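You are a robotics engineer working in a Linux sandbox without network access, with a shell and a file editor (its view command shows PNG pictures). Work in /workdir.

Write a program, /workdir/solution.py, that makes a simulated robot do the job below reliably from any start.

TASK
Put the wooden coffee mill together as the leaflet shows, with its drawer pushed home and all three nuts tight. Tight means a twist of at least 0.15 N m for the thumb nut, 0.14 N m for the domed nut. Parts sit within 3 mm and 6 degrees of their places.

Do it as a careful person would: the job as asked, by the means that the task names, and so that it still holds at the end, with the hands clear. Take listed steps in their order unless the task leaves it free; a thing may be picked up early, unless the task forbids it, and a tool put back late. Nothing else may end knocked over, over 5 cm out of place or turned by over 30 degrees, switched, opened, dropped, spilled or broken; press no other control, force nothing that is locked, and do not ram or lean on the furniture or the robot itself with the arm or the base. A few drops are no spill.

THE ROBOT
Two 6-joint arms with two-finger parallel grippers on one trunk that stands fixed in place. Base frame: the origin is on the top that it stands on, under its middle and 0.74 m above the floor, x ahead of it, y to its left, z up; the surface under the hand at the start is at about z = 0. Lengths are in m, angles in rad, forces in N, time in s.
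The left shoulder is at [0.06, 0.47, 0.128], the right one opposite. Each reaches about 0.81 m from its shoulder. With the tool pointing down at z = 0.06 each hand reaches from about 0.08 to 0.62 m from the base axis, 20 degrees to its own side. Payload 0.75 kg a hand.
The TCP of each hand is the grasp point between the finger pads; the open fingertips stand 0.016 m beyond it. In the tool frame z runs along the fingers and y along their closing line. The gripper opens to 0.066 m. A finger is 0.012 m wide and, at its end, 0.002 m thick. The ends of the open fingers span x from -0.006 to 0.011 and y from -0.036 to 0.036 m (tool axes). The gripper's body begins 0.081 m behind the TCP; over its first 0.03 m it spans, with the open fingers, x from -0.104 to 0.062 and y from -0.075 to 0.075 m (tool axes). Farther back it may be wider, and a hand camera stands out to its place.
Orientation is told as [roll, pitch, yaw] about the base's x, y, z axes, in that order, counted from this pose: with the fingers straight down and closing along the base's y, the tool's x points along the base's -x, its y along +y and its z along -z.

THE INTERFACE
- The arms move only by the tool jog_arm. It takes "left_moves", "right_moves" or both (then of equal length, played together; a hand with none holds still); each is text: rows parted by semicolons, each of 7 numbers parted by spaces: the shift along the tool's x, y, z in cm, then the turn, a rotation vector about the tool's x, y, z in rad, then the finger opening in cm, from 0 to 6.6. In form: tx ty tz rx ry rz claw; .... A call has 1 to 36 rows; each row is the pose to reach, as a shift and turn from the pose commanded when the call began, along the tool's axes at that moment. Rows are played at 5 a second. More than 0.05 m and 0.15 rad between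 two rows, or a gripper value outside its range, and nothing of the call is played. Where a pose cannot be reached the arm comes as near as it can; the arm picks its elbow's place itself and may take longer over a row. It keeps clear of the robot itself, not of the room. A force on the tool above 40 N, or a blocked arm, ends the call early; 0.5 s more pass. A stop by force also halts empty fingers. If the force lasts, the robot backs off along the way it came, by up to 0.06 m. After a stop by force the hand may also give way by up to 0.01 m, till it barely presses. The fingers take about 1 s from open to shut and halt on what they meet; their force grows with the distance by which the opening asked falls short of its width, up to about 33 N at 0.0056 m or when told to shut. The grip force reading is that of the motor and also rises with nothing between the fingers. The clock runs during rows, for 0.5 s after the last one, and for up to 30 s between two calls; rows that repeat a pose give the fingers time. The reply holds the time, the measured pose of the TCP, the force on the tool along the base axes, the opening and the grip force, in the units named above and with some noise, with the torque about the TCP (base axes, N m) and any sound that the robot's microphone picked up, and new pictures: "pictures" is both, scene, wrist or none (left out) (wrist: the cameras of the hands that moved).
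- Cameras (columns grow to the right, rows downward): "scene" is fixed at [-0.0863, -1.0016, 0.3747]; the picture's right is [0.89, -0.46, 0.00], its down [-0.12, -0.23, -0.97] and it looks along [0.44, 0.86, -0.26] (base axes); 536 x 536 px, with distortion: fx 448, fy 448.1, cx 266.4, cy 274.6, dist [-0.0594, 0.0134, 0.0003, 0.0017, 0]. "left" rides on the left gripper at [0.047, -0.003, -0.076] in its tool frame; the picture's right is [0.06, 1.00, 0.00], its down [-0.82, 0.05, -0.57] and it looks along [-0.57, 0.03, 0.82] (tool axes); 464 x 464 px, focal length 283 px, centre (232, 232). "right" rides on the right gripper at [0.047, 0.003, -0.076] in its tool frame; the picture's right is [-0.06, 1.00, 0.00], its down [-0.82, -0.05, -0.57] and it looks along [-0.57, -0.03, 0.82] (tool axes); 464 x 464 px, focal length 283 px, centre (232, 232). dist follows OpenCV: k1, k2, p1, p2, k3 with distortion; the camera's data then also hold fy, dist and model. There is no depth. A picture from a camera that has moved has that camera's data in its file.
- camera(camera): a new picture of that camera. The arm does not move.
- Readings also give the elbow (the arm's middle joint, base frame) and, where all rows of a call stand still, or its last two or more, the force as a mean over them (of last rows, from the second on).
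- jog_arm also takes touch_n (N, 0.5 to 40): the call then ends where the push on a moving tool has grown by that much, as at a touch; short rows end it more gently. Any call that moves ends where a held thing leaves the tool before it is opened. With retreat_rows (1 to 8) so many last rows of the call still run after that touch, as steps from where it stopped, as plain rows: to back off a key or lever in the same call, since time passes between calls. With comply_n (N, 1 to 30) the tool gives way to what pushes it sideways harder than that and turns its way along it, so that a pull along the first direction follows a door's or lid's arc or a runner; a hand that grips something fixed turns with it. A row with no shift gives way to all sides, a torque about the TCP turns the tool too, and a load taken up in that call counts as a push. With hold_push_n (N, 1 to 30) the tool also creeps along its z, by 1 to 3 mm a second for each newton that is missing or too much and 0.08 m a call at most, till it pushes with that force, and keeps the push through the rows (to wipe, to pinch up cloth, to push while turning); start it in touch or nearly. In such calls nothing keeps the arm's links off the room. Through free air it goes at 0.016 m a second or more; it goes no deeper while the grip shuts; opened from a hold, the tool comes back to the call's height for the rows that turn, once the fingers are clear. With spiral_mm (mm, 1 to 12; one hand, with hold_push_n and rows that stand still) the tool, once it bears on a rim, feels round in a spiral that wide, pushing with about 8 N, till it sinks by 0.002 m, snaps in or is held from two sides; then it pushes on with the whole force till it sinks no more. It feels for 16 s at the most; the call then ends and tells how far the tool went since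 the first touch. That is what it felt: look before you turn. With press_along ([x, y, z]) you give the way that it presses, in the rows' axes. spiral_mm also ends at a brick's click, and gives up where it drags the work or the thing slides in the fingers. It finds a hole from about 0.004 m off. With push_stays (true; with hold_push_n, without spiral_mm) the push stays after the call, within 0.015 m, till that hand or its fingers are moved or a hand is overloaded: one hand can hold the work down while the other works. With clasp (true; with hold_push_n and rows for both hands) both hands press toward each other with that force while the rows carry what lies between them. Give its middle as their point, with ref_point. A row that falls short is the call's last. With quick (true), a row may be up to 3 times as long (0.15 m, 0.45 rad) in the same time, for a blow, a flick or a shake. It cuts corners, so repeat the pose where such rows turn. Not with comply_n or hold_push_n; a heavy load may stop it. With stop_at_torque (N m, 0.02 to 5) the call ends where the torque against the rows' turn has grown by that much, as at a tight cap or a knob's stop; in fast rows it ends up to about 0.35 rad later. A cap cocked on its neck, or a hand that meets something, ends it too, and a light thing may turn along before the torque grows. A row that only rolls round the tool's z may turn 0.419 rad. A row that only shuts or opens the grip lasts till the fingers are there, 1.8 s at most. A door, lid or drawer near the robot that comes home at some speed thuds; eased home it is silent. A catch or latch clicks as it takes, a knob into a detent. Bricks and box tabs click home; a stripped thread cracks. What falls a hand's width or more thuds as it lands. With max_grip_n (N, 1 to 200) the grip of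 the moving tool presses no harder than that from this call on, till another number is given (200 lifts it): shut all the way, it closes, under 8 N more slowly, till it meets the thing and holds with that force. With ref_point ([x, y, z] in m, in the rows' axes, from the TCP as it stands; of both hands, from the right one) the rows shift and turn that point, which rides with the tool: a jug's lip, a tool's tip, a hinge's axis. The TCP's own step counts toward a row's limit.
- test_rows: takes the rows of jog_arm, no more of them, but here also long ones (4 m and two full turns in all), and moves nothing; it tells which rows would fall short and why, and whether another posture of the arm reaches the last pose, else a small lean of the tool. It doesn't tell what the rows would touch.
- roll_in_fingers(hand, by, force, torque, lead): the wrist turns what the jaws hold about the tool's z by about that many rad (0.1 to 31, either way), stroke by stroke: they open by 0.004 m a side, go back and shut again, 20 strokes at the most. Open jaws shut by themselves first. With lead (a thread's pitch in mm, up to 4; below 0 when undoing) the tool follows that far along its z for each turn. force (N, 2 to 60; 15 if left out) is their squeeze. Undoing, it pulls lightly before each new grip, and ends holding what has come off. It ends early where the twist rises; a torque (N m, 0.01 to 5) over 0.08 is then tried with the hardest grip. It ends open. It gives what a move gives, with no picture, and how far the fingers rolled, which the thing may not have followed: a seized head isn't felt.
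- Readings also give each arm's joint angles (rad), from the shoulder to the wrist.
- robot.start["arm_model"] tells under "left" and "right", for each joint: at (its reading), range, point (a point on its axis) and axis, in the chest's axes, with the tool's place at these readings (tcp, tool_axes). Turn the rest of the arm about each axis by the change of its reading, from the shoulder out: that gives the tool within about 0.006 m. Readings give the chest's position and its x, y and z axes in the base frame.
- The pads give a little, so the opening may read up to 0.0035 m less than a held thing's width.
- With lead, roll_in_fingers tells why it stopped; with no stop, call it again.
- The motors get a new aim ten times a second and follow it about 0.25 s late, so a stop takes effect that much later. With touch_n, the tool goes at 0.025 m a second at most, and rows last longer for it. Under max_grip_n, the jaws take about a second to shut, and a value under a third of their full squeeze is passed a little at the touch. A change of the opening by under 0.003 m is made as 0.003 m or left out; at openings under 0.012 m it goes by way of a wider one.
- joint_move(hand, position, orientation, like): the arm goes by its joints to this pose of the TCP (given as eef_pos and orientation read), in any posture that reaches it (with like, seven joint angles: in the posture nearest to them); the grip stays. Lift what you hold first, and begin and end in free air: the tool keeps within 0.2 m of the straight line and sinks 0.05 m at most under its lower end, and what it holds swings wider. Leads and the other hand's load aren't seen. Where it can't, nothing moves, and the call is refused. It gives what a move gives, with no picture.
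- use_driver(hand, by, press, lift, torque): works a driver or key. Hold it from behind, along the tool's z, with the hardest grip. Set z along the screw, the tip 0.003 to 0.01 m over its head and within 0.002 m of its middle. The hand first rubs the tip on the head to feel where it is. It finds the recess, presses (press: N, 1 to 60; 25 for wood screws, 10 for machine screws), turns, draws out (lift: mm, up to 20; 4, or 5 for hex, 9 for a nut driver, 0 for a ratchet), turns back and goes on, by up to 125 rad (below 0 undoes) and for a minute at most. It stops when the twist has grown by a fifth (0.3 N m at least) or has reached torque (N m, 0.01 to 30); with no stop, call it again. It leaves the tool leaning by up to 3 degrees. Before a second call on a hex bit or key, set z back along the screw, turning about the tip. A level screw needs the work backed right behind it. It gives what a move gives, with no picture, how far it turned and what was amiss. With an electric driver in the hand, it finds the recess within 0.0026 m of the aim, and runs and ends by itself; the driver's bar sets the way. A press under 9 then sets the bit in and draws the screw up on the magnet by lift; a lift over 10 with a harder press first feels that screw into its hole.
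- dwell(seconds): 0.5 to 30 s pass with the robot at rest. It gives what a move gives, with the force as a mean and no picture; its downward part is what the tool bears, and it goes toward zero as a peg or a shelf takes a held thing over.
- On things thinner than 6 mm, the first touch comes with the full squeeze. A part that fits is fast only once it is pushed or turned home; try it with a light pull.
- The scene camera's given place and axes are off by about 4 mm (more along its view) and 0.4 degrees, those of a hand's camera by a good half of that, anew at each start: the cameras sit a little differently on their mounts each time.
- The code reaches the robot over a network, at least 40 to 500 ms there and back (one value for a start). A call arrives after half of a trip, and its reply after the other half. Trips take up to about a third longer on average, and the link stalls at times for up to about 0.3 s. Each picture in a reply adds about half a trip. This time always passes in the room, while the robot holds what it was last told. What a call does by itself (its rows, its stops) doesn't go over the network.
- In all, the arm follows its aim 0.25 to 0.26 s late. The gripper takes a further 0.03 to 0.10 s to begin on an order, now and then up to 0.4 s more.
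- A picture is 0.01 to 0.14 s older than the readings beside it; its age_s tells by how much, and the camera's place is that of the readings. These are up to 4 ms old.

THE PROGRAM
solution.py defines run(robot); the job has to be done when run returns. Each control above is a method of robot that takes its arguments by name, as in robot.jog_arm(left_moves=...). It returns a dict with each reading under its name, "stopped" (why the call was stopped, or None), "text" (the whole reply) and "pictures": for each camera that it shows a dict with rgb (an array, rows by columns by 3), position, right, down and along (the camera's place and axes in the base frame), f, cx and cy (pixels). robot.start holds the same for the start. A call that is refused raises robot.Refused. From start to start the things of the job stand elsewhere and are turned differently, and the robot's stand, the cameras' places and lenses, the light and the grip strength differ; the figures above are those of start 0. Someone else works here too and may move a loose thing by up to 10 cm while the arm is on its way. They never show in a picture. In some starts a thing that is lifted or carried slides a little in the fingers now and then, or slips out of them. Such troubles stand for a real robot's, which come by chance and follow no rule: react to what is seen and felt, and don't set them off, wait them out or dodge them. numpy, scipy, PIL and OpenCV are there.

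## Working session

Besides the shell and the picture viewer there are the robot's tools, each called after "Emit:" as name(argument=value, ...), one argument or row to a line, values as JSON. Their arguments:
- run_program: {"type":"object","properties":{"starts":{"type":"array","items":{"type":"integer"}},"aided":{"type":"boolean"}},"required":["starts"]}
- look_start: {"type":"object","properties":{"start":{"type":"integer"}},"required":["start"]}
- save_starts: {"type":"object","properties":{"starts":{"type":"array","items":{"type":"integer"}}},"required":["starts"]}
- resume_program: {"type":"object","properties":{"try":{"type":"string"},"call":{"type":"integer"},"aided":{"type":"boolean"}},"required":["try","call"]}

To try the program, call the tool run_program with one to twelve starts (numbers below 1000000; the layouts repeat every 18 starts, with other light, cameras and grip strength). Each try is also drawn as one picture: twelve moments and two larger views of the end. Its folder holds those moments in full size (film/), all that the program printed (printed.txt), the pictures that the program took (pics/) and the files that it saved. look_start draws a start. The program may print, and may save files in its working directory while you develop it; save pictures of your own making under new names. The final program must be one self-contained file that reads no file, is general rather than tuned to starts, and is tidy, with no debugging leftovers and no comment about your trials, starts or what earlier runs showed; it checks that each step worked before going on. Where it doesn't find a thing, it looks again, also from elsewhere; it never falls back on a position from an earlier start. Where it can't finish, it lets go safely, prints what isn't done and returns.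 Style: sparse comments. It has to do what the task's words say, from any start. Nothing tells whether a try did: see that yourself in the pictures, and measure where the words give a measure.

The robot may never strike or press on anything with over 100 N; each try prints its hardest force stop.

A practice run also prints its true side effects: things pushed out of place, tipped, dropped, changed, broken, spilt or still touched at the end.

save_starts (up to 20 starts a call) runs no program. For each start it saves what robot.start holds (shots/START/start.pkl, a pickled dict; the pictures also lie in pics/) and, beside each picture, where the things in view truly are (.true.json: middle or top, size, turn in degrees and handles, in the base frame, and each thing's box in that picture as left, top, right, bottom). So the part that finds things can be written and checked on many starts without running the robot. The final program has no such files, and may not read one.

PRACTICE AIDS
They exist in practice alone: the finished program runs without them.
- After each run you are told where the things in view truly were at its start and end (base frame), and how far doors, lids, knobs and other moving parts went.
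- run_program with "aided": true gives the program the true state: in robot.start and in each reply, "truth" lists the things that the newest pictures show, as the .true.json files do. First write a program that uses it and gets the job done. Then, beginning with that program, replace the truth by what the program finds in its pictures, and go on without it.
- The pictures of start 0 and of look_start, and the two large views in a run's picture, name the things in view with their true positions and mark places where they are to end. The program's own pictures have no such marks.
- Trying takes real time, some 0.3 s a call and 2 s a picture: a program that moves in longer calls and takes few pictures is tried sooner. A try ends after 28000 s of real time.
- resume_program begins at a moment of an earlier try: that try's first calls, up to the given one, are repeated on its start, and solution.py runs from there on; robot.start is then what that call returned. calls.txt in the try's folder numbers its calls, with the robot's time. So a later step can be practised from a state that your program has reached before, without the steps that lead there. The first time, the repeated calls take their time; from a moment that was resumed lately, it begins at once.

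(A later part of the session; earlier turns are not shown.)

```bash
cd /workdir && wc -l dev/*.py | tail -60 && cat dev/cell.py
```

```text
     16 dev/lay.py
     24 dev/m1.py
     15 dev/m10.py
     19 dev/m11.py
     23 dev/m12.py
      2 dev/m13.py
     16 dev/m2.py
     12 dev/m3.py
      5 dev/m4.py
      8 dev/m5.py
      3 dev/m6.py
     22 dev/m7.py
     10 dev/m8.py
     25 dev/m9.py
     18 dev/mont.py
     18 dev/n1.py
     11 dev/n2.py
     15 dev/n3.py
     10 dev/off.py
     13 dev/p1.py
     22 dev/p2.py
    302 dev/parts.py
     15 dev/parts0.py
    222 dev/parts_v2.py
    223 dev/parts_v3.py
    291 dev/parts_v4.py
    295 dev/parts_v5.py
     10 dev/r1.py
     15 dev/t1.py
     26 dev/t10.py
     16 dev/t11.py
     17 dev/t2.py
     22 dev/t3.py
      7 dev/t4.py
     35 dev/t5.py
     11 dev/t6.py
     44 dev/t7.py
     21 dev/t8.py
     21 dev/t9.py
     97 dev/tools.py
      9 dev/tools2.py
     12 dev/u1.py
      4 dev/u2.py
     20 dev/u3.py
    282 dev/vis.py
    285 dev/vis_v3.py
      5 dev/w1.py
     19 dev/w2.py
     14 dev/w3.py
      5 dev/w4.py
      5 dev/w5.py
     11 dev/x1.py
     20 dev/y1.py
     15 dev/y2.py
     15 dev/y3.py
     13 dev/y4.py
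     12 dev/y5.py
     13 dev/z1.py
     13 dev/z2.py
  20418 total
FIXED = [drum(48, 0, 45), drum(35, 45, 105), drum(22, 105, 160, -15), drum(22, 160, 220, -45), drum(22, 220, 300, -85),
         *(prism(150, 260, z, z + 45, 622 + 0.7 * z, -390) for z in range(0, 270, 45))]
UNSEEN = {'left': prism(140, 160, 0, 138, 320, 270), 'right': prism(140, 160, 0, 60, 320, -330)}
FLOOR = 0.024
MARGIN = 0.015
FOUND = 0.42
LIKELY = 0.47
SURE = 0.52
NOTHING = Fit(np.eye(4), 0.0, 0)
MIDDLE = spin(-np.pi / 2, (0.245, -0.04, 0))
SIDES = {'left': (0.32, 0.24), 'right': (0.32, -0.33)}
BOX_VIEWS = ((0, 0.85, 0.3), (0.7, 0.65, 0.26), (1.4, 0.6, 0.24), (0, 0.45, 0.22), (-0.7, 0.65, 0.24),
             (-1.3, 0.6, 0.23), (-0.8, 1.1, 0.25), (0, 1.2, 0.27), (0.6, 1.1, 0.26), (0, 0.7, 0.2))
TABLE_VIEWS = ((0, 0.06, 0, 0.35), (0, -0.06, 0, 0.35), (0.04, 0, 0.8, 0.6), (-0.04, 0, 1.5, 0.5))
CLOSE_VIEWS = ((0, 0.6), (1, 0.6), (-1, 0.6), (0, 0.15), (2, 0.6), (-2, 0.6), (1.2, 0.2), (-1.2, 0.2), (3, 0.5))


def upright(T, z):
    return spin(yaw_of(T), (T[0, 3], T[1, 3], z))


def best(fits):
    return max(fits, key=lambda f: f.score, default=NOTHING)


class Cell:
    """The two arms, what stands where, and clear ways between."""

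    def __init__(self, robot):
        self.left, self.right = Arm(robot, 'left'), Arm(robot, 'right')
        self.arms = {'left': self.left, 'right': self.right}
        self.calibration = Calibration([self.left, self.right])
        self.box, self.drawer, self.shaft, self.collar, self.crank = Box(), Drawer(), Shaft(), Collar(), Crank()
        self.steps = [self.drawer, Ring(), self.shaft, Hopper(), Bridge(), ThumbNut(-0.05), ThumbNut(0.05),
                      self.collar, self.crank, DomedNut()]
        self.boards = {'left': LeftBoard(), 'right': RightBoard()}
        self.unseen = dict(UNSEEN)

    def other(self, arm):
        return self.left if arm is self.right else self.right

    def standing(self, skip=()):
        held = [arm.load[0] for arm in self.arms.values() if arm.load]
        return [p for p in [self.box] + self.steps if p.T is not None and p not in held and p not in skip]

    def room(self, points, skip=()):
        """Least distance from points to anything that stands about."""
        centre = (points.min(0) + points.max(0)) / 2
        radius = norm(points.max(0) - centre)
        least = 0.04
        things = [(np.eye(4), FIXED + list(self.unseen.values()))] + [(inv(p.T), p.solids) for p in self.standing(skip)]
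        for T, solids in things:
            near = [s for s in solids if distance(apply(T, [centre]), s)[0] < radius + least]
            if near:
                local = apply(T, points)
                least = min(least, *(distance(local, s).min() for s in near))
        return least

    def ground(self, points):
        """Each point's distance from the table and the boards."""
        return np.min([points[:, 2]] + [distance(apply(inv(board.T), points), solid) for board in self.boards.values()
                                        if board.T is not None for solid in board.solids], axis=0)

    def clear(self, arm, q):
        if q is None:
            return False
        T = arm.chain.true(q)
        points = apply(T, hand_points(arm.width if arm.load else arm.opening))
        if arm.load:
            part, grip = arm.load
            points = np.vstack([points] + [apply(shift(z=-dip) @ T @ grip, part.points) for dip in {0, part.dip}])
        return min(self.room(points), points[:, 2].min() - FLOOR) > MARGIN

    def route(self, arm, goal, step=0.03):
        """Joint angles up, across and down to goal, no higher than needed."""
        def rise(way):
            T = shift(z=0.015) @ arm.chain.true(way[-1])
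            inward = np.r_[(arm.chain.shoulder - T[:3, 3])[:2], 0]
            for back in (0, 0.015, 0.03, 0.05, -0.05, -0.1):
                q = arm.reach(shift(*inward * back) @ T, way[-1])
                if q is not None and T[2, 3] < 0.45:
                    return way.append(q)
            raise Trouble('the %s hand finds no clear way' % arm.name)

        end = arm.reach(goal, arm.q if norm(difference(goal, arm.T)[3:]) < 0.5 else None)
        end = arm.reach(goal) if end is None else end
        if end is None:
            raise Trouble('the %s hand cannot reach there' % arm.name)
        ways = [arm.q], [end]
        for way in ways:
            while not self.clear(arm, way[-1]):
                rise(way)
        while True:
            across = arm.sweep(ways[0][-1], ways[1][-1], step)
            if all(self.clear(arm, q) for q in across[1:-1]):
                return ways[0][:-1] + across + ways[1][-2::-1]
            rise(min(ways, key=lambda way: arm.chain.true(way[-1])[2, 3]))

    def travel(self, arm, goal, **options):
        arm.follow(self.route(arm, goal), **options)

    def park(self, arm):
        """Out of the other hand's way, with the box in view."""
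        arm.opening = OPEN
        goal = tool_pose((0.3, 0.3 * arm.side, 0.25), -1.7 * arm.side, 0.2)
        if norm(difference(goal, arm.T)) > 0.03:
            self.travel(arm, goal)

    def look_from(self, arm, goal):
        self.travel(arm, goal, hold=2)
        return arm.look()

    def look_at(self, arm, target, yaw, tilt, away):
        """A picture of target from about that direction, or None if the arm cannot get there."""
        for more in (0, 0.15, 0.3, 0.45):
            goal = arm.aimed(target, yaw, tilt + more, away + 0.08 * more)
            if self.clear(arm, arm.reach(goal)):
                return self.look_from(arm, goal)
        return None


class Sight(Cell):
    """Finds the box and the parts in the hand cameras' pictures."""

    def around(self, T, skip=()):
        """Shapes near T that may hide a part of it."""
        things = [(p.shape, p.T) for p in self.standing(skip) if norm(p.T[:2, 3] - T[:2, 3]) < 0.13 + p.radius]
        return things + [(arm.load[0].shape, arm.T @ arm.load[1]) for arm in self.arms.values()
                         if arm.load and arm.load[0] not in skip]

    def calibrate(self, arm):
        """Learn the arm's errors from views of the box and of its own fingers."""
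        cal, B, count = self.calibration, MIDDLE if self.box.T is None else self.box.T, 0
        for turn, tilt, away in BOX_VIEWS:
            centre = B[:3, 3] + (0, 0, 0.1)
            view = self.look_at(arm, centre, arm.bearing(centre) - arm.side * turn, tilt, away)
            if view is None:
                continue
            doubt = cal.doubt(arm, view.q, B[:3, 3])
            if not cal.marks:
                places = search([view], Box.shape, B, 0.13, np.radians(np.arange(-75, 76, 7.5)), keep=5)
                spread = spread_of(doubt + np.diag([0.003, 0.003, 0, 0, 0, 0.06]) ** 2)
            else:
                radius = 3 * np.sqrt(doubt[0, 0] + doubt[1, 1]) + 0.005
                turns = (-0.1, 0, 0.1) if radius > 0.03 else (0,)
                places = search([view], Box.shape, B, min(radius, 0.07), turns, keep=3)
                spread = spread_of(4 * doubt + np.diag([0.003, 0.003, 0.003, 0.02, 0.02, 0.03]) ** 2)
            found = best(fit([view], Box.shape, T, spread, reaches=(8, 6, 4, 2.5)) for _, T in places)
            found = fit([view], Box.shape, found.T, freedom(found.T, (10, 10, 10), (5, 5, 5)), reaches=(3, 2.5))
            if found.score < 0.5:
                note('cal missed', arm.name, turn, tilt, '%.2f' % found.score, show=(view, [(Box.shape, found.T)]))
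                continue
            if not cal.marks:
                cal.new_mark(upright(found.T, 0))
            cal.add(arm, view, found, 0)
            cal.solve()
            B = self.box.T = cal.marks[0]
            count += 1
        if count < 3:
            raise Trouble('the %s camera does not find the box' % arm.name)
        self.sight_fingers(arm)
        self.box.T = cal.marks[0]
        note('cal', arm.name, count, 'views, misfit %.1f' % max(cal.misfit))

    def sight_fingers(self, arm):
        offsets, weights = [], []
        for yaw, lean in ((-0.5, -0.2), (-1.2, -0.3), (0.2, -0.4)):
            self.travel(arm, tool_pose((0.3, 0.3 * arm.side, 0.22), yaw * arm.side, lean))
            for opening in (0.025, OPEN):
                arm.grip(opening)
                view = arm.look()
                view.T, view.covered = np.eye(4), np.zeros_like(view.covered)
                T = inv(arm.mount)
                spread = about(freedom(T, (1.5, 1.2, 1.8), (0.2, 0.2, 0.2)), T, np.zeros(3))
                starts = [T @ shift(x, y) for x in (0, -0.002, 0.002) for y in (0, -0.002, 0.002)]
                found = best(fit([view], finger_edges(arm.width), S, spread, reaches=(8, 6, 4, 2.5), prior=T)
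                             for S in starts)
                change = np.block([[-np.eye(3), -np.cross(found.T[:3, 3], np.eye(3)).T],
                                   [np.zeros((3, 3)), -np.eye(3)]])
                change = np.kron(np.eye(2), arm.mount[:3, :3]) @ change
                covariance = 4 * change @ found.covariance @ change.T + np.diag([0.0002] * 3 + [0.002] * 3) ** 2
                note('fingers', arm.name, '%.2f' % found.score, (difference(inv(found.T), arm.mount) * 1000).round(1))
                if found.score > 0.7:
                    offsets.append(difference(inv(found.T), arm.given_mount))
                    weights.append(np.linalg.inv(covariance))
            if len(offsets) > 1:
                break
        if offsets:
            weight = sum(weights)
            offset = np.linalg.solve(weight, sum(w @ o for w, o in zip(weights, offsets)))
            self.calibration.fingers[arm.name] = offset, np.linalg.cholesky(weight).T
            self.calibration.solve()

    def match(self, view, part, T, others=()):
        """The part fitted near T in one view; its score counts the mark too."""
        turn = 5 if part.period or abs(T[2, 2]) < 0.9 else 0
        found = fit([view], part.shape, T, freedom(np.eye(4), (3, 3, 1.2), (0.3, 0.3, turn)), others, (5, 3, 2.5))
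        if part.mark and found.count:
            spread = freedom(T, (0.2, 0.2, 0), (0, 0, 0))
            mark = fit([view], part.mark, found.T, spread, [(part.shape, found.T), *others], (2.5,))
            if mark.count > 5:
                found.score = 0.65 * found.score + 0.35 * mark.score
        return found

    def judge(self, views, part, T):
        """The part slid along its ground to suit all the views."""
        fits = [self.match(view, part, T, self.around(T, [part])) for view in views]
        counts, scores = np.array([(f.count, f.score) for f in fits]).T
        shares = counts / [max(len(view.samples(part.shape, T, everywhere=True)[0]), 20) for view in views]
        shares[shares < 0.4] = 0
        weights = shares * scores ** 4 + 1e-9
        step = weights @ [difference(f.T, T) for f in fits] / weights.sum()
        return Fit(moved(T, step * (1, 1, 0, 0, 0, 1)), (shares @ scores + 0.15) / (shares.sum() + 0.5), counts.sum())

    def candidates(self, views, part, place, radius, heights, postures=(np.eye(4),)):
        """Likely poses of a part that rests at one of the heights, the best first."""
        found = []
        for posture in postures:
            turns = part.turns(np.radians(7.5 if part.period > 2 else 30))
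            if abs(posture[2, 2]) < 0.99:
                turns = np.arange(0, 2 * np.pi, min(0.4, 0.007 / part.radius))
            for z in heights:
                places = search(views, part.shape.at(posture), shift(*place[:2], z), radius, turns, keep=6, detail=60)
                found += [self.judge(views, part, T @ posture) for _, T in places if self.vacant(part, T @ posture)]
        return sorted(found, key=lambda f: -f.score)

    def vacant(self, part, T):
        return self.room(apply(T, [part.middle]), [part]) > 0.002

    def table_views(self, arm, place):
        arm.opening = OPEN
        views = [self.look_at(arm, (place[0] + x, place[1] + y * arm.side, BOARD), -turn * arm.side, tilt, 0.3)
                 for x, y, turn, tilt in TABLE_VIEWS]
        return [view for view in views if view]

    def survey(self, arm):
        """Look over an arm's side of the table and share out what is seen among its parts."""
        place, board = SIDES[arm.name], self.boards[arm.name]
        views = self.table_views(arm, place)
        if not views:
            raise Trouble('the %s camera cannot look over its side' % arm.name)
        del self.unseen[arm.name]
        turns = np.radians(np.arange(-21, 22, 3.5))
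        places = search(views, board.shape, spin(yaw_of(MIDDLE), (*place, 0)), 0.1, turns, detail=80)
        found = best(fit(views, board.shape, T, freedom(T, (4, 4, 0), (0, 0, 2))) for _, T in places)
        note('survey board', '%.2f' % found.score)
        board.T = found.T if found.score > FOUND else None
        choices = [(0.0, [])]
        for part in (p for p in self.steps if p.hand == arm.name):
            found = self.candidates(views, part, place, 0.18, [part.rest])
            if best(found).score < FOUND:
                found = self.candidates(views, part, place, 0.18, {BOARD, 0.0} - {part.rest})
            note('survey', part.name, *['%.2f' % f.score for f in found[:5]])
            choices += [(gain + f.score - FOUND, taken + [(part, f.T)]) for gain, taken in choices for f in found[:5]
                        if f.score > FOUND and not any(part.overlaps(f.T, p, U) or p.overlaps(U, part, f.T)
                                                       or norm((f.T - U)[:2, 3]) < 0.015 for p, U in taken)]
            choices = sorted(choices, key=lambda c: -c[0])[:40]
        for part, T in choices[0][1]:
            part.T = T

    def close_views(self, arm, target, away):
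        """Three pictures of target from different sides, with the box out of the way."""
        arm.opening, views = OPEN, []
        for turn, tilt in CLOSE_VIEWS:
            yaw = arm.bearing(target) - turn * arm.side
            eye = (arm.aimed(target, yaw, tilt, away) @ arm.mount)[:3, 3]
            if len(views) < 3 and not hidden(np.array([target - eye]), [(Box.shape, shift(*-eye) @ self.box.T)])[0]:
                views += filter(None, [self.look_at(arm, target, yaw, tilt, away)])
        return views

    def over_mill(self, place):
        return np.abs(apply(inv(self.box.T), place)[:2]).max() < 0.06

    def inspect(self, arm, part, place, radius):
        """Look closely at a place, on the table or on the mill, for the part in any posture."""
        on_mill = self.over_mill(place)
        target = apply(self.box.T, (0, 0, 0.13)) if on_mill else np.r_[place[:2], BOARD + part.middle[2] / 2]
        views = self.close_views(arm, target, 0.14 + (0.06 if on_mill else radius) + part.radius / 2)
        if len(views) < 2:
            return NOTHING
        if on_mill:
            seat = self.sight_box(views[0]) @ part.seat
            found = self.candidates(views, part, self.box.T[:2, 3], 0.07, [0.095], part.postures())[:2]
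            for height in np.arange(0, max(part.entries, default=0) + 0.004, 0.005):
                places = search(views, part.shape, shift(z=height) @ seat, 0.012, part.turns(0.13), keep=1, detail=60)
                found += [self.judge(views, part, T) for _, T in places]
        else:
            found = self.candidates(views, part, place, radius, {0.0, BOARD, part.rest}, part.postures())
        found.sort(key=lambda f: -f.score)
        leaning = [self.lean_fit(views, part, f.T) for f in found[:3]]
        resting, leaning = best(found), best(f for f in leaning if on_mill or self.vacant(part, f.T))
        found = leaning if leaning.score > resting.score + 0.04 else resting
        note('inspect', part.name, len(views), '%.2f/%.2f' % (resting.score, leaning.score), found.count, 'tilt %.0f' % np.degrees(tilt_of(found.T)), (apply(found.T, part.middle) * 1000).round(), show=(views[0], [(part.shape, found.T)]))
        return found if found.count >= 80 else NOTHING

    def lean_fit(self, views, part, T):
        """The part fitted near T at any height and slant."""
        middle, others = apply(T, part.middle), self.around(T, [part])
        spread = about(freedom(np.eye(4), (4, 4, 5), (10, 10, 10)), T, middle)
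        step = min(0.35, 0.012 / part.radius)
        starts = [shift(*middle) @ pose(rotation((x, y, 0))) @ shift(*-middle) @ T
                  for x, y in step * np.array([(0, 0), (1, 0), (-1, 0), (0, 1), (0, -1)])]
        found = best(fit(views, part.shape, S, spread, others, (10, 7, 4)) for S in starts)
        return self.judge(views, part, fit(views, part.shape, found.T, spread, others, (5, 3, 2.5)).T)

    def sightings(self, arm, part, last):
        """Look for a part where it was last, then along its way, on the mill and round about."""
        centre, side = self.box.T[:3, 3], np.r_[SIDES[arm.name], 0]
        regions = [side, centre + (-0.1, 0.08 * arm.side, 0), centre + (0.15, 0.08 * arm.side, 0)]
        if last is not None:
            last = apply(last, part.middle)
            if last[2] < 0.08 or self.over_mill(last):
                yield self.inspect(arm, part, last, 0.04)
            regions.insert(0, last if part.origin is None else (last + part.origin) / 2)
        tried = []
        for region in regions:
            views = self.table_views(arm, region)
            found = self.candidates(views, part, region, 0.17, (0.0, BOARD), part.postures()) if views else []
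            note('scan', part.name, region[:2], *['%.2f' % f.score for f in found[:5]])
            for f in found[:6]:
                place = apply(f.T, part.middle)
                if f.score > max(0.3, found[0].score - 0.1) and all(norm(place - p) > 0.025 for p in tried):
                    tried.append(place)
                    yield self.inspect(arm, part, place, 0.02)
            if region is regions[0]:
                yield self.inspect(arm, part, centre, 0.06)

    def find(self, arm, part):
        last, part.T, found = part.T, None, NOTHING
        for sighting in self.sightings(arm, part, last):
            found = best([found, sighting])
            if found.score > SURE:
                break
        if found.score < LIKELY:
            raise Trouble('the %s is not to be seen' % part.name)
        part.T, part.astray = found.T, True

    def sight_box(self, view, B=None):
        """The box as this view shows it; B is a pose seen a moment ago, to be corrected only a little."""
        others = self.around(self.box.T, [self.box])
        found = None
        if B is not None:
            found = fit([view], Box.shape, B, freedom(B, (0.5, 0.5, 0.4), (0.1, 0.1, 0.2)), others, (3, 2.5))
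        if not found or found.score < 0.55:
            B = self.box.T
            found = fit([view], Box.shape, B, freedom(B, (4, 4, 1), (0.3, 0.3, 2)), others, (12, 6, 4, 2.5))
        if found.score < 0.82:
            farther = self.seek_box(view, 0.022, np.radians(np.arange(-9, 10, 3)))
            found = farther if farther.score > found.score + 0.05 else found
        note('box', '%.2f' % found.score, found.count, (difference(found.T, self.box.T) * 1000).round(1)[[0, 1, 2, 5]], show=(view, [(Box.shape, found.T)] + others))
        if found.score < 0.45 or found.count < 60:
            raise Trouble('the box is not where it was')
        self.move_box(found.T)
        return found.T

    def seek_box(self, view, radius, turns):
        B = self.box.T
        mounted = [(p.shape, inv(B) @ p.T) for p in self.steps if p.mounted]
        held = [(arm.load[0].shape, arm.T @ arm.load[1]) for arm in self.arms.values() if arm.load]
        mill = total([Box.shape] + [shape.at(T) for shape, T in mounted])
        return best(fit([view], Box.shape, T, freedom(T, (3, 3, 1), (0.3, 0.3, 3)),
                        held + [(shape, T @ X) for shape, X in mounted], (6, 4, 2.5))
                    for _, T in search([view], mill, B, radius, turns))

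    def find_box(self, arm):
        """Look for the box from farther off, wherever it may have got to."""
        centre = self.box.T[:3, 3] + (0, 0, 0.06 if arm.load else 0.1)
        for turn in (0, 0.7, -0.7):
            view = self.look_at(arm, centre, arm.bearing(centre) + turn, 0.8, 0.3)
            if view:
                found = self.seek_box(view, 0.12, np.radians(np.arange(-45, 46, 7.5)))
                note('find box', '%.2f' % found.score, found.count, (difference(found.T, self.box.T) * 1000).round(1)[[0, 1, 2, 5]], show=(view, [(Box.shape, found.T)]))
                if found.score > 0.5:
                    return self.move_box(found.T)
        raise Trouble('the box is not to be seen')

    def move_box(self, T):
        T = upright(T, 0)
        for part in self.steps:
            if part.mounted:
                part.T = T @ inv(self.box.T) @ part.T
        self.box.T = T

    def sight_part(self, view, part):
        """A loose part's pose, corrected from a close view."""
        turns = {0: (0,), np.pi / 2: np.radians(np.arange(-45, 45, 10))}.get(part.period, (-0.1, 0, 0.1))
        turns = turns if tilt_of(part.T) < 0.1 else (0,)
        others = self.around(part.T, [part])
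        places = search([view], part.shape, part.T, 0.012, turns, keep=6)
        found = best(self.match(view, part, T, others) for _, T in places)
        note('refind', part.name, '%.2f' % found.score, (difference(found.T, part.T) * 1000).round(1)[[0, 1, 2, 5]], show=(view, [(part.shape, found.T)]))
        if found.score < FOUND:
            raise Trouble('the %s is not where it was' % part.name)
        return found.T

    def sight_load(self, arm, view):
        """Correct the pose of the part in the hand, which may have slid in the fingers."""
        part = arm.load[0]

        def near(T, shifts, turns):
            spread = freedom(view.tool, shifts, np.multiply(turns, (1, 1, part.period > 0)))
            return fit([view], part.shape, T, about(spread, T, (view.tool @ PADS)[:3, 3]), reaches=(8, 6, 4, 2.5))

        found = near(view.tool @ arm.grasped[-1], (1.2, 0.7, 0.8), (1.2, 2, 3))
        slides = [(0, z, roll, pitch) for z in (0, 0.004, 0.008)
                  for roll, pitch in ((0, 0), (0.06, 0), (-0.06, 0), (0, 0.13), (0, -0.13))]
        slides += [(x, z, 0, 0) for x in (-0.004, 0.004) for z in (0, 0.005)]
        starts = [PADS @ pose(rotation((roll, pitch, 0)), (x, 0, z)) @ inv(PADS) @ arm.grasped[0]
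                  for x, z, roll, pitch in slides]
        slid = best(near(view.tool @ T, (2.5, 0.7, 2.5), (2, 6, 4)) for T in starts + [arm.load[1]])
        note('load', '%.2f/%.2f' % (found.score, slid.score), found.count, (difference(inv(view.tool) @ found.T, arm.grasped[0]) * 1000).round(1), (difference(inv(view.tool) @ slid.T, arm.grasped[0]) * 1000).round(1) if slid.score > found.score + 0.03 else '', show=(view, [(part.shape, found.T)]))
        if slid.score > found.score + 0.05:
            found = slid
            arm.grasped.append(inv(view.tool) @ found.T)
        arm.load = part, inv(view.tool) @ found.T
        return found.score
```

```bash
cd /workdir && cat dev/job.py
```

```text
WIND = 2.85
ATTEMPTS = 6
TORQUES = (0.22, 0.22, 0.21, 0.2, 0.19, 0.18, 0.18, 0.18, 0.17, 0.17)
MOUTH = shift(0, -0.133, 0.010)


class NoGrasp(Trouble):
    """A part cannot be taken to its place as it lies."""


def heading(T):
    return yaw_of(T @ pose(DOWN))


def way_out(part, T):
    """The way by which the hand at T comes and goes: straight up, or along its fingers from a part that lies aslant."""
    return UP if tilt_of(part.T) < 0.1 else -T[:3, 2]


def over_ground(distances, points):
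    """The least of the hand points' distances, with more to spare far from the pads."""
    return (distances - 0.05 * np.linalg.norm(points - PADS[:3, 3], axis=1)).min()


class Job(Sight):
    """The steps of the leaflet."""
    way_back = None

    def strain(self, arm, T):
        return wrap(heading(T) - arm.bearing(T[:3, 3])) ** 2

    def spare(self, arm, T, opening, lift, skip):
        """Room round the hand at T, or -1 if it cannot get there from above."""
        q = arm.reach(shift(z=lift) @ T)
        if q is None or arm.reach(T, q) is None:
            return -1
        return self.room(apply(T, hand_points(opening)), skip)

    def leeway(self, arm, part, G, opening):
        """Room round the hand as it takes a part; where that has strayed, the ground and the way in count too."""
        T = part.T @ G
        if sum(norm(difference(T, U) / (0.01, 0.01, 0.01, 0.3, 0.3, 0.3)) < 1 for U in part.misses) > 1:
            return -1
        if not part.astray:
            return self.spare(arm, T, opening, 0.04, [part])
        points, before = hand_points(opening), shift(*0.04 * way_out(part, T)) @ T
        room = over_ground(self.ground(apply(T, points)), points) if T[2, 2] < -0.4 else -1
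        if room <= 0 or any(q is None or q[4] < 0.3 for q in (arm.reach(T), arm.reach(before))):
            return -1
        return min(room, self.spare(arm, T, opening, 0.04, [part]), self.room(apply(before, hand_points(OPEN)), [part]))

    def burden(self, arm, room, T):
        """What speaks against a pose that leaves the hand so much room and takes it as far as T."""
        if room <= 0:
            return np.inf
        return 300 * max(0, 0.004 - room) + 40 * max(0, arm.stretch(arm.reach(T)) - 0.575)

    def plan(self, arm, part):
        """The grasp and the seat that leave the arm room at both ends; a part in the hand keeps its grasp."""
        known, lift = {}, part.entries[0] + 0.02

        def once(T, rise, room):
            key = (T.round(4) + 0.0).tobytes()
            if key not in known:
                known[key] = self.burden(arm, room(), shift(z=rise) @ T)
            return known[key]

        keyed_to = self.collar if part is self.crank else self.shaft
        key = spin(wrap(yaw_of(inv(self.box.T) @ keyed_to.T), np.pi / 2) if part.keyed else 0)
        grasps = [(inv(arm.load[1]), 0)] if arm.load else part.grasps()
        seats = [seat @ key for seat in part.seats()]
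        options = [(2 * cost + 0.15 * self.strain(arm, part.T @ G) + 0.5 * self.strain(arm, self.box.T @ seat @ G),
                    G, seat) for G, cost in grasps for seat in seats]
        choice = np.inf, None, None
        for cost, G, seat in sorted(options, key=lambda o: o[0]):
            T = self.box.T @ seat @ G
            if cost < choice[0] and not arm.load:
                cost += once(part.T @ G, 0.04, lambda: self.leeway(arm, part, G, part.width + part.gap))
            if cost < choice[0]:
                cost += once(T, lift, lambda: self.spare(arm, T, part.width + 0.008, lift, [part]))
            if cost < choice[0]:
                choice = cost, G, seat
        if choice[1] is None:
            raise NoGrasp('there is no way to take the %s to its place' % part.name)
        note('plan', part.name, 'cost %.2f' % choice[0], 'yaw', np.degrees([heading(part.T @ choice[1]), heading(self.box.T @ choice[2] @ choice[1])]).round(), 'lean', np.degrees(tilt_of(choice[1] @ pose(DOWN))).round())
        return choice[1:]

    def close_on(self, arm, goal, width, gap, up=UP):
        """Come down round something that wide and shut the fingers on it."""
        def height():
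            return (arm.T - goal)[:3, 3] @ up

        arm.opening = min(width + gap, OPEN)
        arm.settle(shift(*0.016 * up) @ goal, 0.0006, back=0.008 * up)
        arm.go_on(shift(*0.005 * up) @ goal, 0.0015, learn=0.7)
        arm.go_on(goal)
        if height() > 0.0015:
            arm.go_on(shift(*-0.002 * up) @ goal)
        arm.relax(-0.4)
        if height() > 0.004:
            raise Trouble('the %s fingers met something' % arm.name)
        arm.grip(0)
        note('closed', (difference(arm.T, goal) * 1000).round(1)[:3], 'width', arm.width, arm.reply[arm.name + '_gripper_force'])
        if not max(width - 0.004, 0.0004) < arm.width < width + 0.004:
            arm.grip(min(width + gap, OPEN))
            arm.move(shift(*0.03 * up) @ arm.T, 0.005)
            raise Trouble('the %s fingers missed their hold' % arm.name)

    def pick(self, arm, part, G, width):
        up, arm.opening = way_out(part, part.T @ G), OPEN
        part.misses.append(part.T @ G)
        part.T = self.sight_part(self.look_from(arm, shift(*0.04 * up) @ part.T @ G), part)
        arm.opening = np.clip(width + part.gap, 0.03, OPEN)
        arm.move(shift(*0.022 * up) @ part.T @ G, 0.008, hold=2)
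        if norm(difference(self.sight_part(arm.look(), part), part.T)[:2]) > 0.003:
            raise Trouble('the %s has moved' % part.name)
        self.close_on(arm, part.T @ G, width, part.gap, up)
        part.misses.pop()
        grip = inv(arm.T) @ part.T
        grip[1, 3] = inv(G)[1, 3]
        arm.load, arm.grasped, part.origin = (part, grip), [grip], apply(part.T, part.middle)
        arm.move(shift(z=0.03) @ arm.T, 0.006)
        self.sight_load(arm, arm.look())

    def set_down(self, arm, T, gap=0.008):
        goal = T @ inv(arm.load[1])
        self.travel(arm, shift(z=0.03) @ goal)
        arm.settle(shift(z=0.016) @ goal, 0.0006)
        arm.go_on(shift(z=0.005) @ goal, 0.0015, learn=0.7)
        arm.go_on(goal)
        self.release(arm, gap)

    def release(self, arm, gap=0.008):
        part, grip = arm.load
        part.T, arm.load = arm.T @ grip, None
        arm.opening = min(arm.width + 0.001 + gap, OPEN)
        arm.relax(0)
        arm.move(shift(*0.025 * way_out(part, arm.T)) @ arm.T, 0.005)

    def turnings(self, arm, part):
        """Ways to take a part as it lies and leave it on a flat top: (cost, hold, width, posture), the best first."""
        slants = [tool_pose((0, 0, 0), 0, lean) @ pose(rotation((roll, 0, 0)))
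                  for lean in np.radians(np.arange(-55, 61, 5)) for roll in np.radians([0, 20, -20, 40, -40])]
        slants = [U for U in slants if U[2, 2] < -0.49]
        ups = np.array([U[2, :3] for U in slants])
        holds = [(G @ shift(z=-back), width, 60 * back) for G, width in part.holds for back in (0, 0.003)]
        lowest, options = {}, []
        for G, width, cost in holds + [(G, part.width, 0.0) for G, _ in part.grasps()]:
            T = part.T @ G
            if T[2, 2] > -0.49 or abs(T[2, 1]) > (0.45 if width > 0.003 else 0.9):
                continue
            if width not in lowest:
                points = hand_points(min(width + 0.016, OPEN))
                lowest[width] = np.array([over_ground(points @ up, points) for up in ups]) - 0.001
            foot = (apply(inv(G), part.shape.points) @ ups.T).min(0)
            costs = (np.abs(np.arccos(np.clip(ups @ G[2, :3], -1, 1)) - part.goal)
                     + 100 * np.maximum(foot - lowest[width], 0)
                     + 0.3 * np.arccos(-ups[:, 2]) + 0.5 * np.abs(ups[:, 1]))
            k = costs.argmin()
            cost += costs[k] + 0.3 * np.arccos(-T[2, 2]) + abs(T[2, 1]) + 0.04 * self.strain(arm, T)
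            options.append((cost, G, width, shift(z=-min(foot[k], lowest[width][k])) @ slants[k] @ inv(G)))
        return sorted(options, key=lambda o: o[0])

    def turn_over(self, arm, part):
        """Move a part that cannot be mounted from where it lies to a free spot, and leave it as upright as may be."""
        choice, options = (np.inf, None, None, None), self.turnings(arm, part)
        for graze in (0, 0.002, 0.005):
            for cost, G, width, posture in options:
                if cost < choice[0]:
                    room = self.leeway(arm, part, G, min(width + part.gap, OPEN)) + graze
                    cost += 0.3 * self.burden(arm, room, shift(z=0.04) @ part.T @ G)
                if cost < choice[0]:
                    choice = cost, G, width, posture
            if choice[0] < np.inf:
                break
        _, G, width, posture = choice
        if G is None:
            raise Trouble('the %s lies where the fingers cannot take it' % part.name)
        spot = self.free_spot(arm, part, posture, G, min(width + 0.016, OPEN))
        note('turn over', part.name, 'cost %.2f' % choice[0], 'width', width, 'tilts', np.degrees([tilt_of(part.T), tilt_of(spot)]).round(), 'leans', np.degrees([tilt_of(X @ G @ pose(DOWN)) for X in (part.T, spot)]).round(), spot[:3, 3])
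        self.pick(arm, part, G, width)
        self.set_down(arm, spot, 0.016)

    def free_spot(self, arm, part, posture, G, opening):
        """Where on its board a part may be put down in that posture; one that stays lying is laid across the arm."""
        def cost(T):
            along = T[:2, 2] @ spin(arm.bearing(T[:, 3]))[:2, 0]
            return 8 * norm((T - board.T)[:2, 3]) + 0.5 * self.strain(arm, T @ G) + part.goal * abs(along)

        board, grid = self.boards[arm.name], np.arange(-0.1, 0.11, 0.02)
        posture = shift(*-apply(posture, part.middle)[:2]) @ posture
        if board.T is None:
            raise Trouble('there is no board to put the %s on' % part.name)
        spots = [board.T @ spin(yaw, (x, y, BOARD)) @ posture for x in grid for y in grid for yaw in YAWS]
        spots.sort(key=cost)
        for margin in (0.025, 0.01):
            for T in spots:
                local = apply(inv(board.T) @ T, part.points)
                if ((np.abs(local[:, :2]) > board.solids[0][3:5] - margin).any()
                        or self.room(apply(T, part.points), [part]) < margin
                        or any(distance(local, s).min() < margin for s in board.solids[1:])):
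                    continue
                hand = apply(inv(board.T) @ T @ G, hand_points(opening))
                if (all(distance(hand, s).min() > 0.005 for s in board.solids[1:])
                        and self.spare(arm, T @ G, opening, 0.04, [part]) > 0.008 and arm.reach(T @ G)[4] > 0.35):
                    return T
        raise Trouble('there is no free spot for the %s' % part.name)

    def retrieve(self, arm, part):
        """Find a part that has strayed, and turn it over until it can be taken to its place."""
        for _ in range(5):
            axis = UP if part.T is None else part.T[:3, 2]
            self.find(arm, part)
            if part.reversible and part.T[:3, 2] @ axis < 0:
                part.reverse()
            tell(NAMES[part.name], 'mill box')
            part.mounted = part.engaged(inv(self.box.T @ part.seat) @ part.T)
            if part.mounted or self.takeable(arm, part):
                return
            self.turn_over(arm, part)
        raise Trouble('the %s does not come upright' % part.name)

    def takeable(self, arm, part):
        if part is self.drawer:
            return any(self.leeway(arm, part, G, 0.02) > 0.002 for G, _ in part.grasps())
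        try:
            return bool(self.plan(arm, part))
        except NoGrasp:
            return False

    def slide_box(self, goal):
        """Hold the box's top between its bore and its edge, and slide it to goal."""
        for _ in range(3):
            miss = difference(self.box.T, goal)
            note('box off', (miss * 1000).round(1)[[0, 1, 5]])
            if norm(miss[:2]) < 0.005 and abs(miss[5]) < 0.06:
                return
            options = [(max(self.strain(arm, B @ G) for B in (self.box.T, goal)) + (arm is self.right), arm, G)
                       for arm in self.arms.values() for G, _ in self.box.grasps()
                       if all(self.spare(arm, B @ G, 0.058, 0.04, [self.box, self.drawer]) > 0.008
                              for B in (self.box.T, goal))]
            if not options:
                raise Trouble('neither hand can move the box')
            _, arm, G = min(options, key=lambda o: o[0])
            self.park(self.other(arm))
            arm.opening = OPEN
            B = self.sight_box(self.look_from(arm, shift(z=0.04) @ self.box.T @ G))
            self.close_on(arm, B @ G, self.box.width, self.box.gap)
            hold = inv(self.box.T) @ arm.T
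            arm.move(goal @ hold, 0.004)
            arm.opening = 0.056
            arm.relax(0)
            self.move_box(arm.T @ inv(hold))
            arm.move(shift(z=0.04) @ arm.T, 0.008)
            self.sight_box(arm.look())

    def box_poses(self):
        """Poses of the box that suit both hands, the nearest to where it was found first."""
        moves = [(x, y, turn) for x in np.arange(-0.03, 0.09, 0.014) for y in np.arange(-0.108, 0.07, 0.012)
                 for turn in np.radians([0, -10, -20, 10, 20])]
        moves.sort(key=lambda m: np.hypot(*m[:2]) / 0.02 + abs(m[2]) / 0.25)
        poses = (moved(self.home, np.array([x, y, 0, 0, 0, turn])) for x, y, turn in moves)
        return (B for B in poses if self.workable(B, 0.01))

    def beyond(self, arm, B):
        """How far a box at B lies out of an arm's range: its middle for the left, its far post for the right."""
        x, limit = (0, 0.592) if arm is self.left else (-0.05, 0.525)
        return norm((apply(B, (x, 0, 0)) - arm.chain.shoulder)[:2]) - limit

    def workable(self, B, margin=0.0):
        return all(self.beyond(arm, B) < -margin for arm in self.arms.values())

    def nudge_box(self, arm, slack):
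        """Have the other hand push the mill, by the edge of its top, until it lies at most slack out of range."""
        def fingers(B, yaw, way):
            return B @ spin(yaw) @ shift(way) @ pinch(-71, 0, 82, 0, 0.25)

        def pushed(B, yaw, way):
            return B @ spin(yaw) @ shift(way) @ spin(-yaw)

        other = self.other(arm)
        for _ in range(3):
            B = self.box.T
            if self.beyond(arm, B) < slack:
                return
            options = [(max(self.beyond(arm, pushed(B, yaw, way)), -0.015) + 0.1 * way, yaw, way)
                       for yaw in np.arange(4) * np.pi / 2 for way in np.arange(0.01, 0.061, 0.01)
                       if self.spare(other, fingers(B, yaw, -0.012), OPEN, 0.04, [self.box]) > 0.006
                       and other.reach(shift(z=0.04) @ fingers(B, yaw, way)) is not None]
            cost, yaw, way = min(options, default=(np.inf, 0, 0))
            if cost > self.beyond(arm, B):
                return
            note('nudge', np.degrees(yaw), way, self.beyond(arm, B), cost)
< truncated lines 294-446 >
... return shift(z=height) @ B @ seat @ inv(arm.load[1])

        B, top, height = self.box.T, part.entries[0] + 0.02, part.entries[-1] + 0.004
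        for attempt in range(6):
            view = self.look_from(arm, self.overlook(arm, goal(top)))
            self.sight_load(arm, view)
            B = self.sight_box(view)
            if self.spare(arm, goal(), arm.width, top, [part]) <= (0 if part.keyed else 0.003):
                seat = self.plan(arm, part)[1]
            over = self.route(arm, goal(top), 0.02)
            arm.follow(over + arm.line(goal(height + 0.01), 0.008, over[-1])[1:], learn=0)
            view = arm.look()
            self.sight_load(arm, view)
            B = self.sight_box(view, B) @ spin(2.2 * attempt) @ shift(0.0008 * (attempt > 1)) @ spin(-2.2 * attempt)
            arm.settle(goal(height))
            reached = self.sink(arm, goal(), height, part.thread - 0.003)
            for turn in (0.3, -0.6, 0.9, -1.2, 1.45) if part.keyed else ():
                if 0.005 < reached < part.entries[0] - 0.005:
                    arm.roll(turn, 0.06)
                    seat = seat @ spin(-turn)
                    before, reached = reached, arm.T[2, 3] - goal()[2, 3]
                    note('wiggle', turn, 'reached %.1f' % (reached * 1000))
                    if reached < before - 0.002:
                        arm.goal = arm.line(goal(reached))[-1]
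                        reached = self.sink(arm, goal(), reached, -0.003)
            if reached < part.thread + 0.0035:
                return
            arm.relax(0)
            arm.move(shift(z=top - reached) @ arm.T, 0.006)
        raise Trouble('the %s does not go on' % part.name)

    def seated(self, view, part):
        """Whether the view shows the part at its seat."""
        B = self.sight_box(view)
        T = B @ part.seat @ spin(yaw_of(inv(B) @ part.T))
        spread = freedom(T, (0.7, 0.7, 2.5), (1, 1 + 20 * part.droop, 4 if part.period else 0))
        found = best(fit([view], part.shape, T @ pose(rotation((0, droop, 0)), (0, 0, 0.03 * droop)), spread,
                         self.around(T, [part]), (8, 6, 4, 2.5)) for droop in {0, part.droop, 1.3 * part.droop})
        note('seated', part.name, '%.2f' % found.score, found.count, (difference(found.T, T) * 1000).round(1), show=(view, [(part.shape, found.T)] + self.around(T, [part])))
        if found.score < 0.35 or not part.seated(inv(B @ part.seat) @ found.T):
            return False
        part.T = self.box.T @ part.seat @ spin(yaw_of(inv(B) @ found.T))
        return True

    def centre_on(self, arm, nut, depth=0.0, wind=-WIND):
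        """Put the open fingers round a nut on its thread, depth from the middle of the last joint."""
        arm.opening = nut.width + 0.018
        arm.roll(wind - arm.q[5])
        centre = apply(self.sight_box(arm.look()) @ nut.seat, (0, 0, 0.019))
        goal, height = tool_pose(centre, heading(arm.T)) @ shift(-depth), arm.T[2, 3] - centre[2]
        if height > 0.032:
            arm.move(shift(z=height) @ goal, 0.006)
        miss = arm.settle(goal, 0.0006, 0.001)
        arm.relax(0)
        if norm(miss[:3]) > 0.004:
            raise Trouble('the fingers do not get round the %s' % nut.name)

    def shut_on(self, arm, nut):
        arm.grip(0)
        if abs(arm.width - nut.width + 0.0015) > 0.0015:
            note('bad hold', arm.width)
            return False
        return True

    def unhand(self, arm, nut):
        """Open the fingers round a nut, or over it if it has got out from between them; tells whether it was there."""
        there = arm.width > nut.width - 0.005
        if not there:
            note('nut lost', arm.width)
            arm.move(shift(z=0.04) @ arm.T, 0.006)
        arm.grip(nut.width + 0.009)
        return there

    def run_down(self, arm, nut):
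        """Turn a nut, stroke by stroke, until it is felt to seat."""
        self.centre_on(arm, nut)
        for _ in range(4 + int(max(nut.to_turn, 0) / (2 * WIND))):
            if not self.shut_on(arm, nut):
                self.unhand(arm, nut)
                self.centre_on(arm, nut)
                continue
            start = arm.q[5]
            quick = np.clip(nut.to_turn - 1, 0, WIND - start)
            free = (quick < 0.1 or arm.roll(quick, 0.25, stop_at_torque=0.1))
            free = free and (WIND - arm.q[5] < 0.1 or arm.roll(WIND - arm.q[5], 0.08, stop_at_torque=0.1))
            nut.to_turn -= arm.q[5] - start
            if not self.unhand(arm, nut) or not free:
                break
            arm.roll(-WIND - arm.q[5])
        note('run down, left %.1f' % nut.to_turn)

    def stroke(self, arm, torque):
        """A short turn; tells whether the wrist felt that torque."""
        felt = not arm.roll(0.53, 0.06, stop_at_torque=torque) and 'torque' in str(arm.reply['stopped'])
        note('stroke', torque, felt, arm.width, arm.reply['right_torque'][2], arm.reply['right_ft_force'][2], 'q6 %.2f' % (arm.q[5] + WIND), *[t['yaw'] for n, t in truth(SPY[0].last).items() if 'nut' in n and t['centre'][2] > 0.1])
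        return felt

    def twist(self, arm, nut, torques):
        """Twist a seated nut, each time with a fresh hold in the middle of the pads, until a torque is felt."""
        for k, torque in enumerate(torques):
            self.centre_on(arm, nut, 0.003, 0.13 * k - WIND)
            felt = self.shut_on(arm, nut) and self.stroke(arm, torque)
            if self.unhand(arm, nut) and felt:
                return True
        return False

    def bear_down(self, arm, nut):
        """Twist a nut on which the grip alone slips, with the fingertips pressed on its shoulder."""
        shoulder = apply(self.sight_box(arm.look()) @ nut.seat, (0, 0, nut.shoulder + 0.0157))
        arm.move(shift(z=shoulder[2] + 0.012 - arm.T[2, 3]) @ arm.T, 0.005)
        arm.roll(-WIND - arm.q[5])
        goal = tool_pose(shoulder, heading(arm.T)) @ shift(-0.004)
        arm.grip(0.018)
        arm.settle(shift(z=0.005) @ goal, 0.0005)
        arm.go_on(shift(z=-0.014) @ goal, 0.003)
        if isinstance(nut, DomedNut):
            arm.grip(0)
        note('bear', (difference(arm.T, goal) * 1000).round(1)[:3])
        felt = self.stroke(arm, 0.18)
        arm.opening = arm.width + 0.004
        arm.relax(0)
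        arm.move(shift(z=0.008) @ goal, 0.004)
        arm.grip(nut.width + 0.018)
        return felt

    def tighten(self, arm, nut):
        """Twist a nut as hard as the fingers can; tells whether it is seated."""
        if not self.twist(arm, nut, [0.1]):
            return False
        if (self.twist(arm, nut, TORQUES) or any(self.bear_down(arm, nut) for _ in range(4))
                or self.twist(arm, nut, [nut.torque] * 4)):
            return True
        if not self.twist(arm, nut, [0.11] * 2):
            return False
        print('The fingers slip on the %s before %.2f N m is felt.' % (nut.name, nut.torque))
        return True

    def start_thread(self, arm, nut):
        arm.relax(0.5)
        start, nut.to_turn = arm.q[5], 2 * np.pi * nut.thread / nut.pitch
        arm.roll(WIND - start, 0.25, stop_at_torque=0.1)
        nut.to_turn -= arm.q[5] - start
        nut.T, arm.load = self.box.T @ nut.seat, None
        arm.grip(nut.width + 0.018)
        arm.relax(0)

    def screw_on(self, arm, nut):
        above = apply(self.box.T @ nut.seat, (0, 0, 0.045))
        nut.to_turn = max(nut.to_turn, 2 * np.pi * (inv(self.box.T @ nut.seat) @ nut.T)[2, 3] / nut.pitch)
        nut.T = self.box.T @ nut.seat
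        if norm(arm.T[:2, 3] - above[:2]) > 0.005:
            arm.opening = nut.width + 0.018
            self.travel(arm, tool_pose(above, arm.bearing(above)))
        for _ in range(4):
            self.run_down(arm, nut)
            tell(NAMES[nut.name], 'crank', 'mill box')
            nut.tight = self.tighten(arm, nut)
            if nut.tight:
                arm.move(shift(z=0.025) @ arm.T, 0.005)
                return
        nut.mounted = False
        if nut.astray and nut.reversible and nut.to_turn < -40:
            self.take_back(arm, nut)
        raise Trouble('the %s does not come tight' % nut.name)

    def take_back(self, arm, nut):
        """Lift a nut off its post: one that spins freely after a fall is upside down."""
        spot = spin(yaw_of(nut.T), nut.origin - nut.middle)
        self.pick(arm, nut, min((G for G, _ in nut.grasps()), key=lambda G: self.strain(arm, nut.T @ G)), nut.width)
        self.set_down(arm, spot)
        nut.reverse()

    def bar_crank(self):
        """Hold the shut left fingers level in the way of the crank's knob."""
        arm, centre = self.left, self.box.T[:3, 3]
        plane = shift(*centre) @ spin(arm.bearing(centre))
        goal = plane @ tool_pose((-0.084, 0, 0.178), 0, 1.3)
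        arm.opening = 0
        # The wrist is straightened in the plane of the arm, where it cannot flip.
        way = [plane @ tool_pose((-0.2, 0, 0.22), 0, 0.2), goal @ shift(z=-0.06)]
        for T in way:
            self.travel(arm, T)
        self.way_back = way[::-1]
        arm.move(goal, 0.01)

    def unbar_crank(self):
        if self.way_back:
            self.left.move(self.way_back[0], 0.01)
            self.travel(self.left, self.way_back[1])
        self.way_back = None

    def turn_crank(self, nut):
        """Turn the crank, by its nut, to where the leaflet shows it."""
        arm, crank = self.right, self.crank
        for tolerance in (0.03, 0.03, 0.04, 0.05, 0.06):
            arm.opening = OPEN
            centre = self.box.T[:3, 3] + (0, 0, 0.16)
            view = self.look_at(arm, centre, arm.bearing(centre), 0.75, 0.22)
            if view is None:
                break
            seat = self.sight_box(view) @ crank.seat
            found = best(fit([view], crank.shape, T, freedom(T, (0.7, 0.7, 0.7), (0.5, 2, 4)),
                             self.around(T, [crank]), (8, 4, 2.5))
                         for _, T in search([view], crank.shape, seat, 0.002, crank.turns(0.07)))
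            angle = yaw_of(inv(seat) @ found.T)
            note('crank at %.0f' % np.degrees(angle), '%.2f' % found.score, found.count, show=(view, [(crank.shape, found.T)]))
            tell('crank')
            crank.T = self.box.T @ crank.seat @ spin(angle)
            if found.score < FOUND:
                break
            if abs(angle) < tolerance:
                return
            angle = (angle + 0.7) % (2 * np.pi) - 0.7
            above = tool_pose(apply(self.box.T @ nut.seat, (0, 0, 0.045)), arm.bearing(centre))
            arm.opening = nut.width + 0.018
            self.travel(arm, above)
            self.centre_on(arm, nut, wind=-angle / 2)
            if self.shut_on(arm, nut):
                arm.roll(angle, 0.12, stop_at_torque=0.12)
                crank.T = self.box.T @ crank.seat
            arm.grip(nut.width + 0.018)
            arm.move(shift(z=0.025) @ arm.T, 0.005)
        raise Trouble('the crank is not where the leaflet shows it')

    def sight_key(self, arm):
        """How the square on the shaft is turned."""
        arm.opening = OPEN
        top = self.box.T[:3, 3] + (0, 0, 0.15)
        view = self.look_at(arm, top, arm.bearing(top), 0.6, 0.16)
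        if view:
            seat = self.sight_box(view) @ Shaft.seat
            found = best(fit([view], Shaft.mark, seat @ spin(turn), freedom(seat, (0.7, 0.7, 0.5), (0, 0, 6)),
                             self.around(seat, [self.shaft]), (4, 2.5)) for turn in self.shaft.turns(np.radians(10)))
            note('key %.0f' % np.degrees(wrap(yaw_of(inv(seat) @ found.T), np.pi / 2)), '%.2f' % found.score, found.count, show=(view, [(Shaft.shape, found.T)]))
            tell('burr shaft')
            if found.score > FOUND:
                self.shaft.T = self.box.T @ Shaft.seat @ spin(yaw_of(inv(seat) @ found.T))

    def mount(self, arm, part):
        if part is self.collar:
            self.sight_key(arm)
        G, seat = self.plan(arm, part)
        self.pick(arm, part, G, part.width)
        self.place(arm, part, seat)
        if part.thread:
            self.start_thread(arm, part)
        else:
            self.release(arm)
        part.mounted = True

    def check(self, arm, part):
        """See that a part sits in its place, from a second side if need be."""
        arm.grip(OPEN)
        seated = self.seated(arm.look(), part)
        tell(NAMES[part.name], 'mill box')
        target = apply(self.box.T @ part.seat, part.middle)
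        if not seated and not any(self.seated(view, part) for view in self.close_views(arm, target, 0.18)):
            part.mounted = part.tight = False
            raise Trouble('the %s does not sit in its place' % part.name)

    def step(self, arm, part):
        """One step of the leaflet, taken up from wherever it has got to."""
        if part is self.drawer:
            if not part.mounted:
                self.fit_drawer()
            self.push_drawer()
            if not self.workable(self.box.T, -0.003):
                self.slide_box(next(self.box_poses()))
            return
        self.park(self.other(arm))
        if isinstance(part, DomedNut) and not part.tight:
            self.bar_crank()
        if not part.mounted:
            self.mount(arm, part)
        if part.thread and not part.tight:
            self.screw_on(arm, part)
        self.check(arm, part)
        if isinstance(part, DomedNut):
            self.unbar_crank()
            self.park(self.left)
            self.turn_crank(part)

    def let_go(self, arm):
        """Put down what the hand holds and draw it back."""
        if arm is self.left:
            self.unbar_crank()
        if arm.load:
            arm.move(shift(z=0.03) @ arm.T, 0.006)
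            self.set_down(arm, arm.load[0].T)
        arm.grip(min(max(arm.opening, arm.width + 0.008), OPEN))

    def complete(self, part):
        arm = self.arms[part.hand]
        for attempt in range(ATTEMPTS):
            try:
                if attempt:
                    for hand in self.arms.values():
                        self.let_go(hand)
                    self.park(self.other(arm))
                    arm.opening = OPEN
                    self.find_box(arm)
                    if part is not self.drawer:
                        self.nudge_box(arm, 0.015 - 0.005 * attempt)
                if not part.mounted and (attempt or part.T is None):
                    self.retrieve(arm, part)
                return self.step(arm, part)
            except Trouble as trouble:
                print('Trouble with the %s: %s.' % (part.name, trouble))
                tell(NAMES[part.name], 'mill box')
        for hand in self.arms.values():
            self.let_go(hand)
        raise Trouble('the %s is not done' % part.name)

    def prepare(self):
        self.park(self.left)
        for arm in (self.right, self.left):
            self.calibrate(arm)
            self.survey(arm)
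            self.park(arm)
        self.home = self.box.T
```

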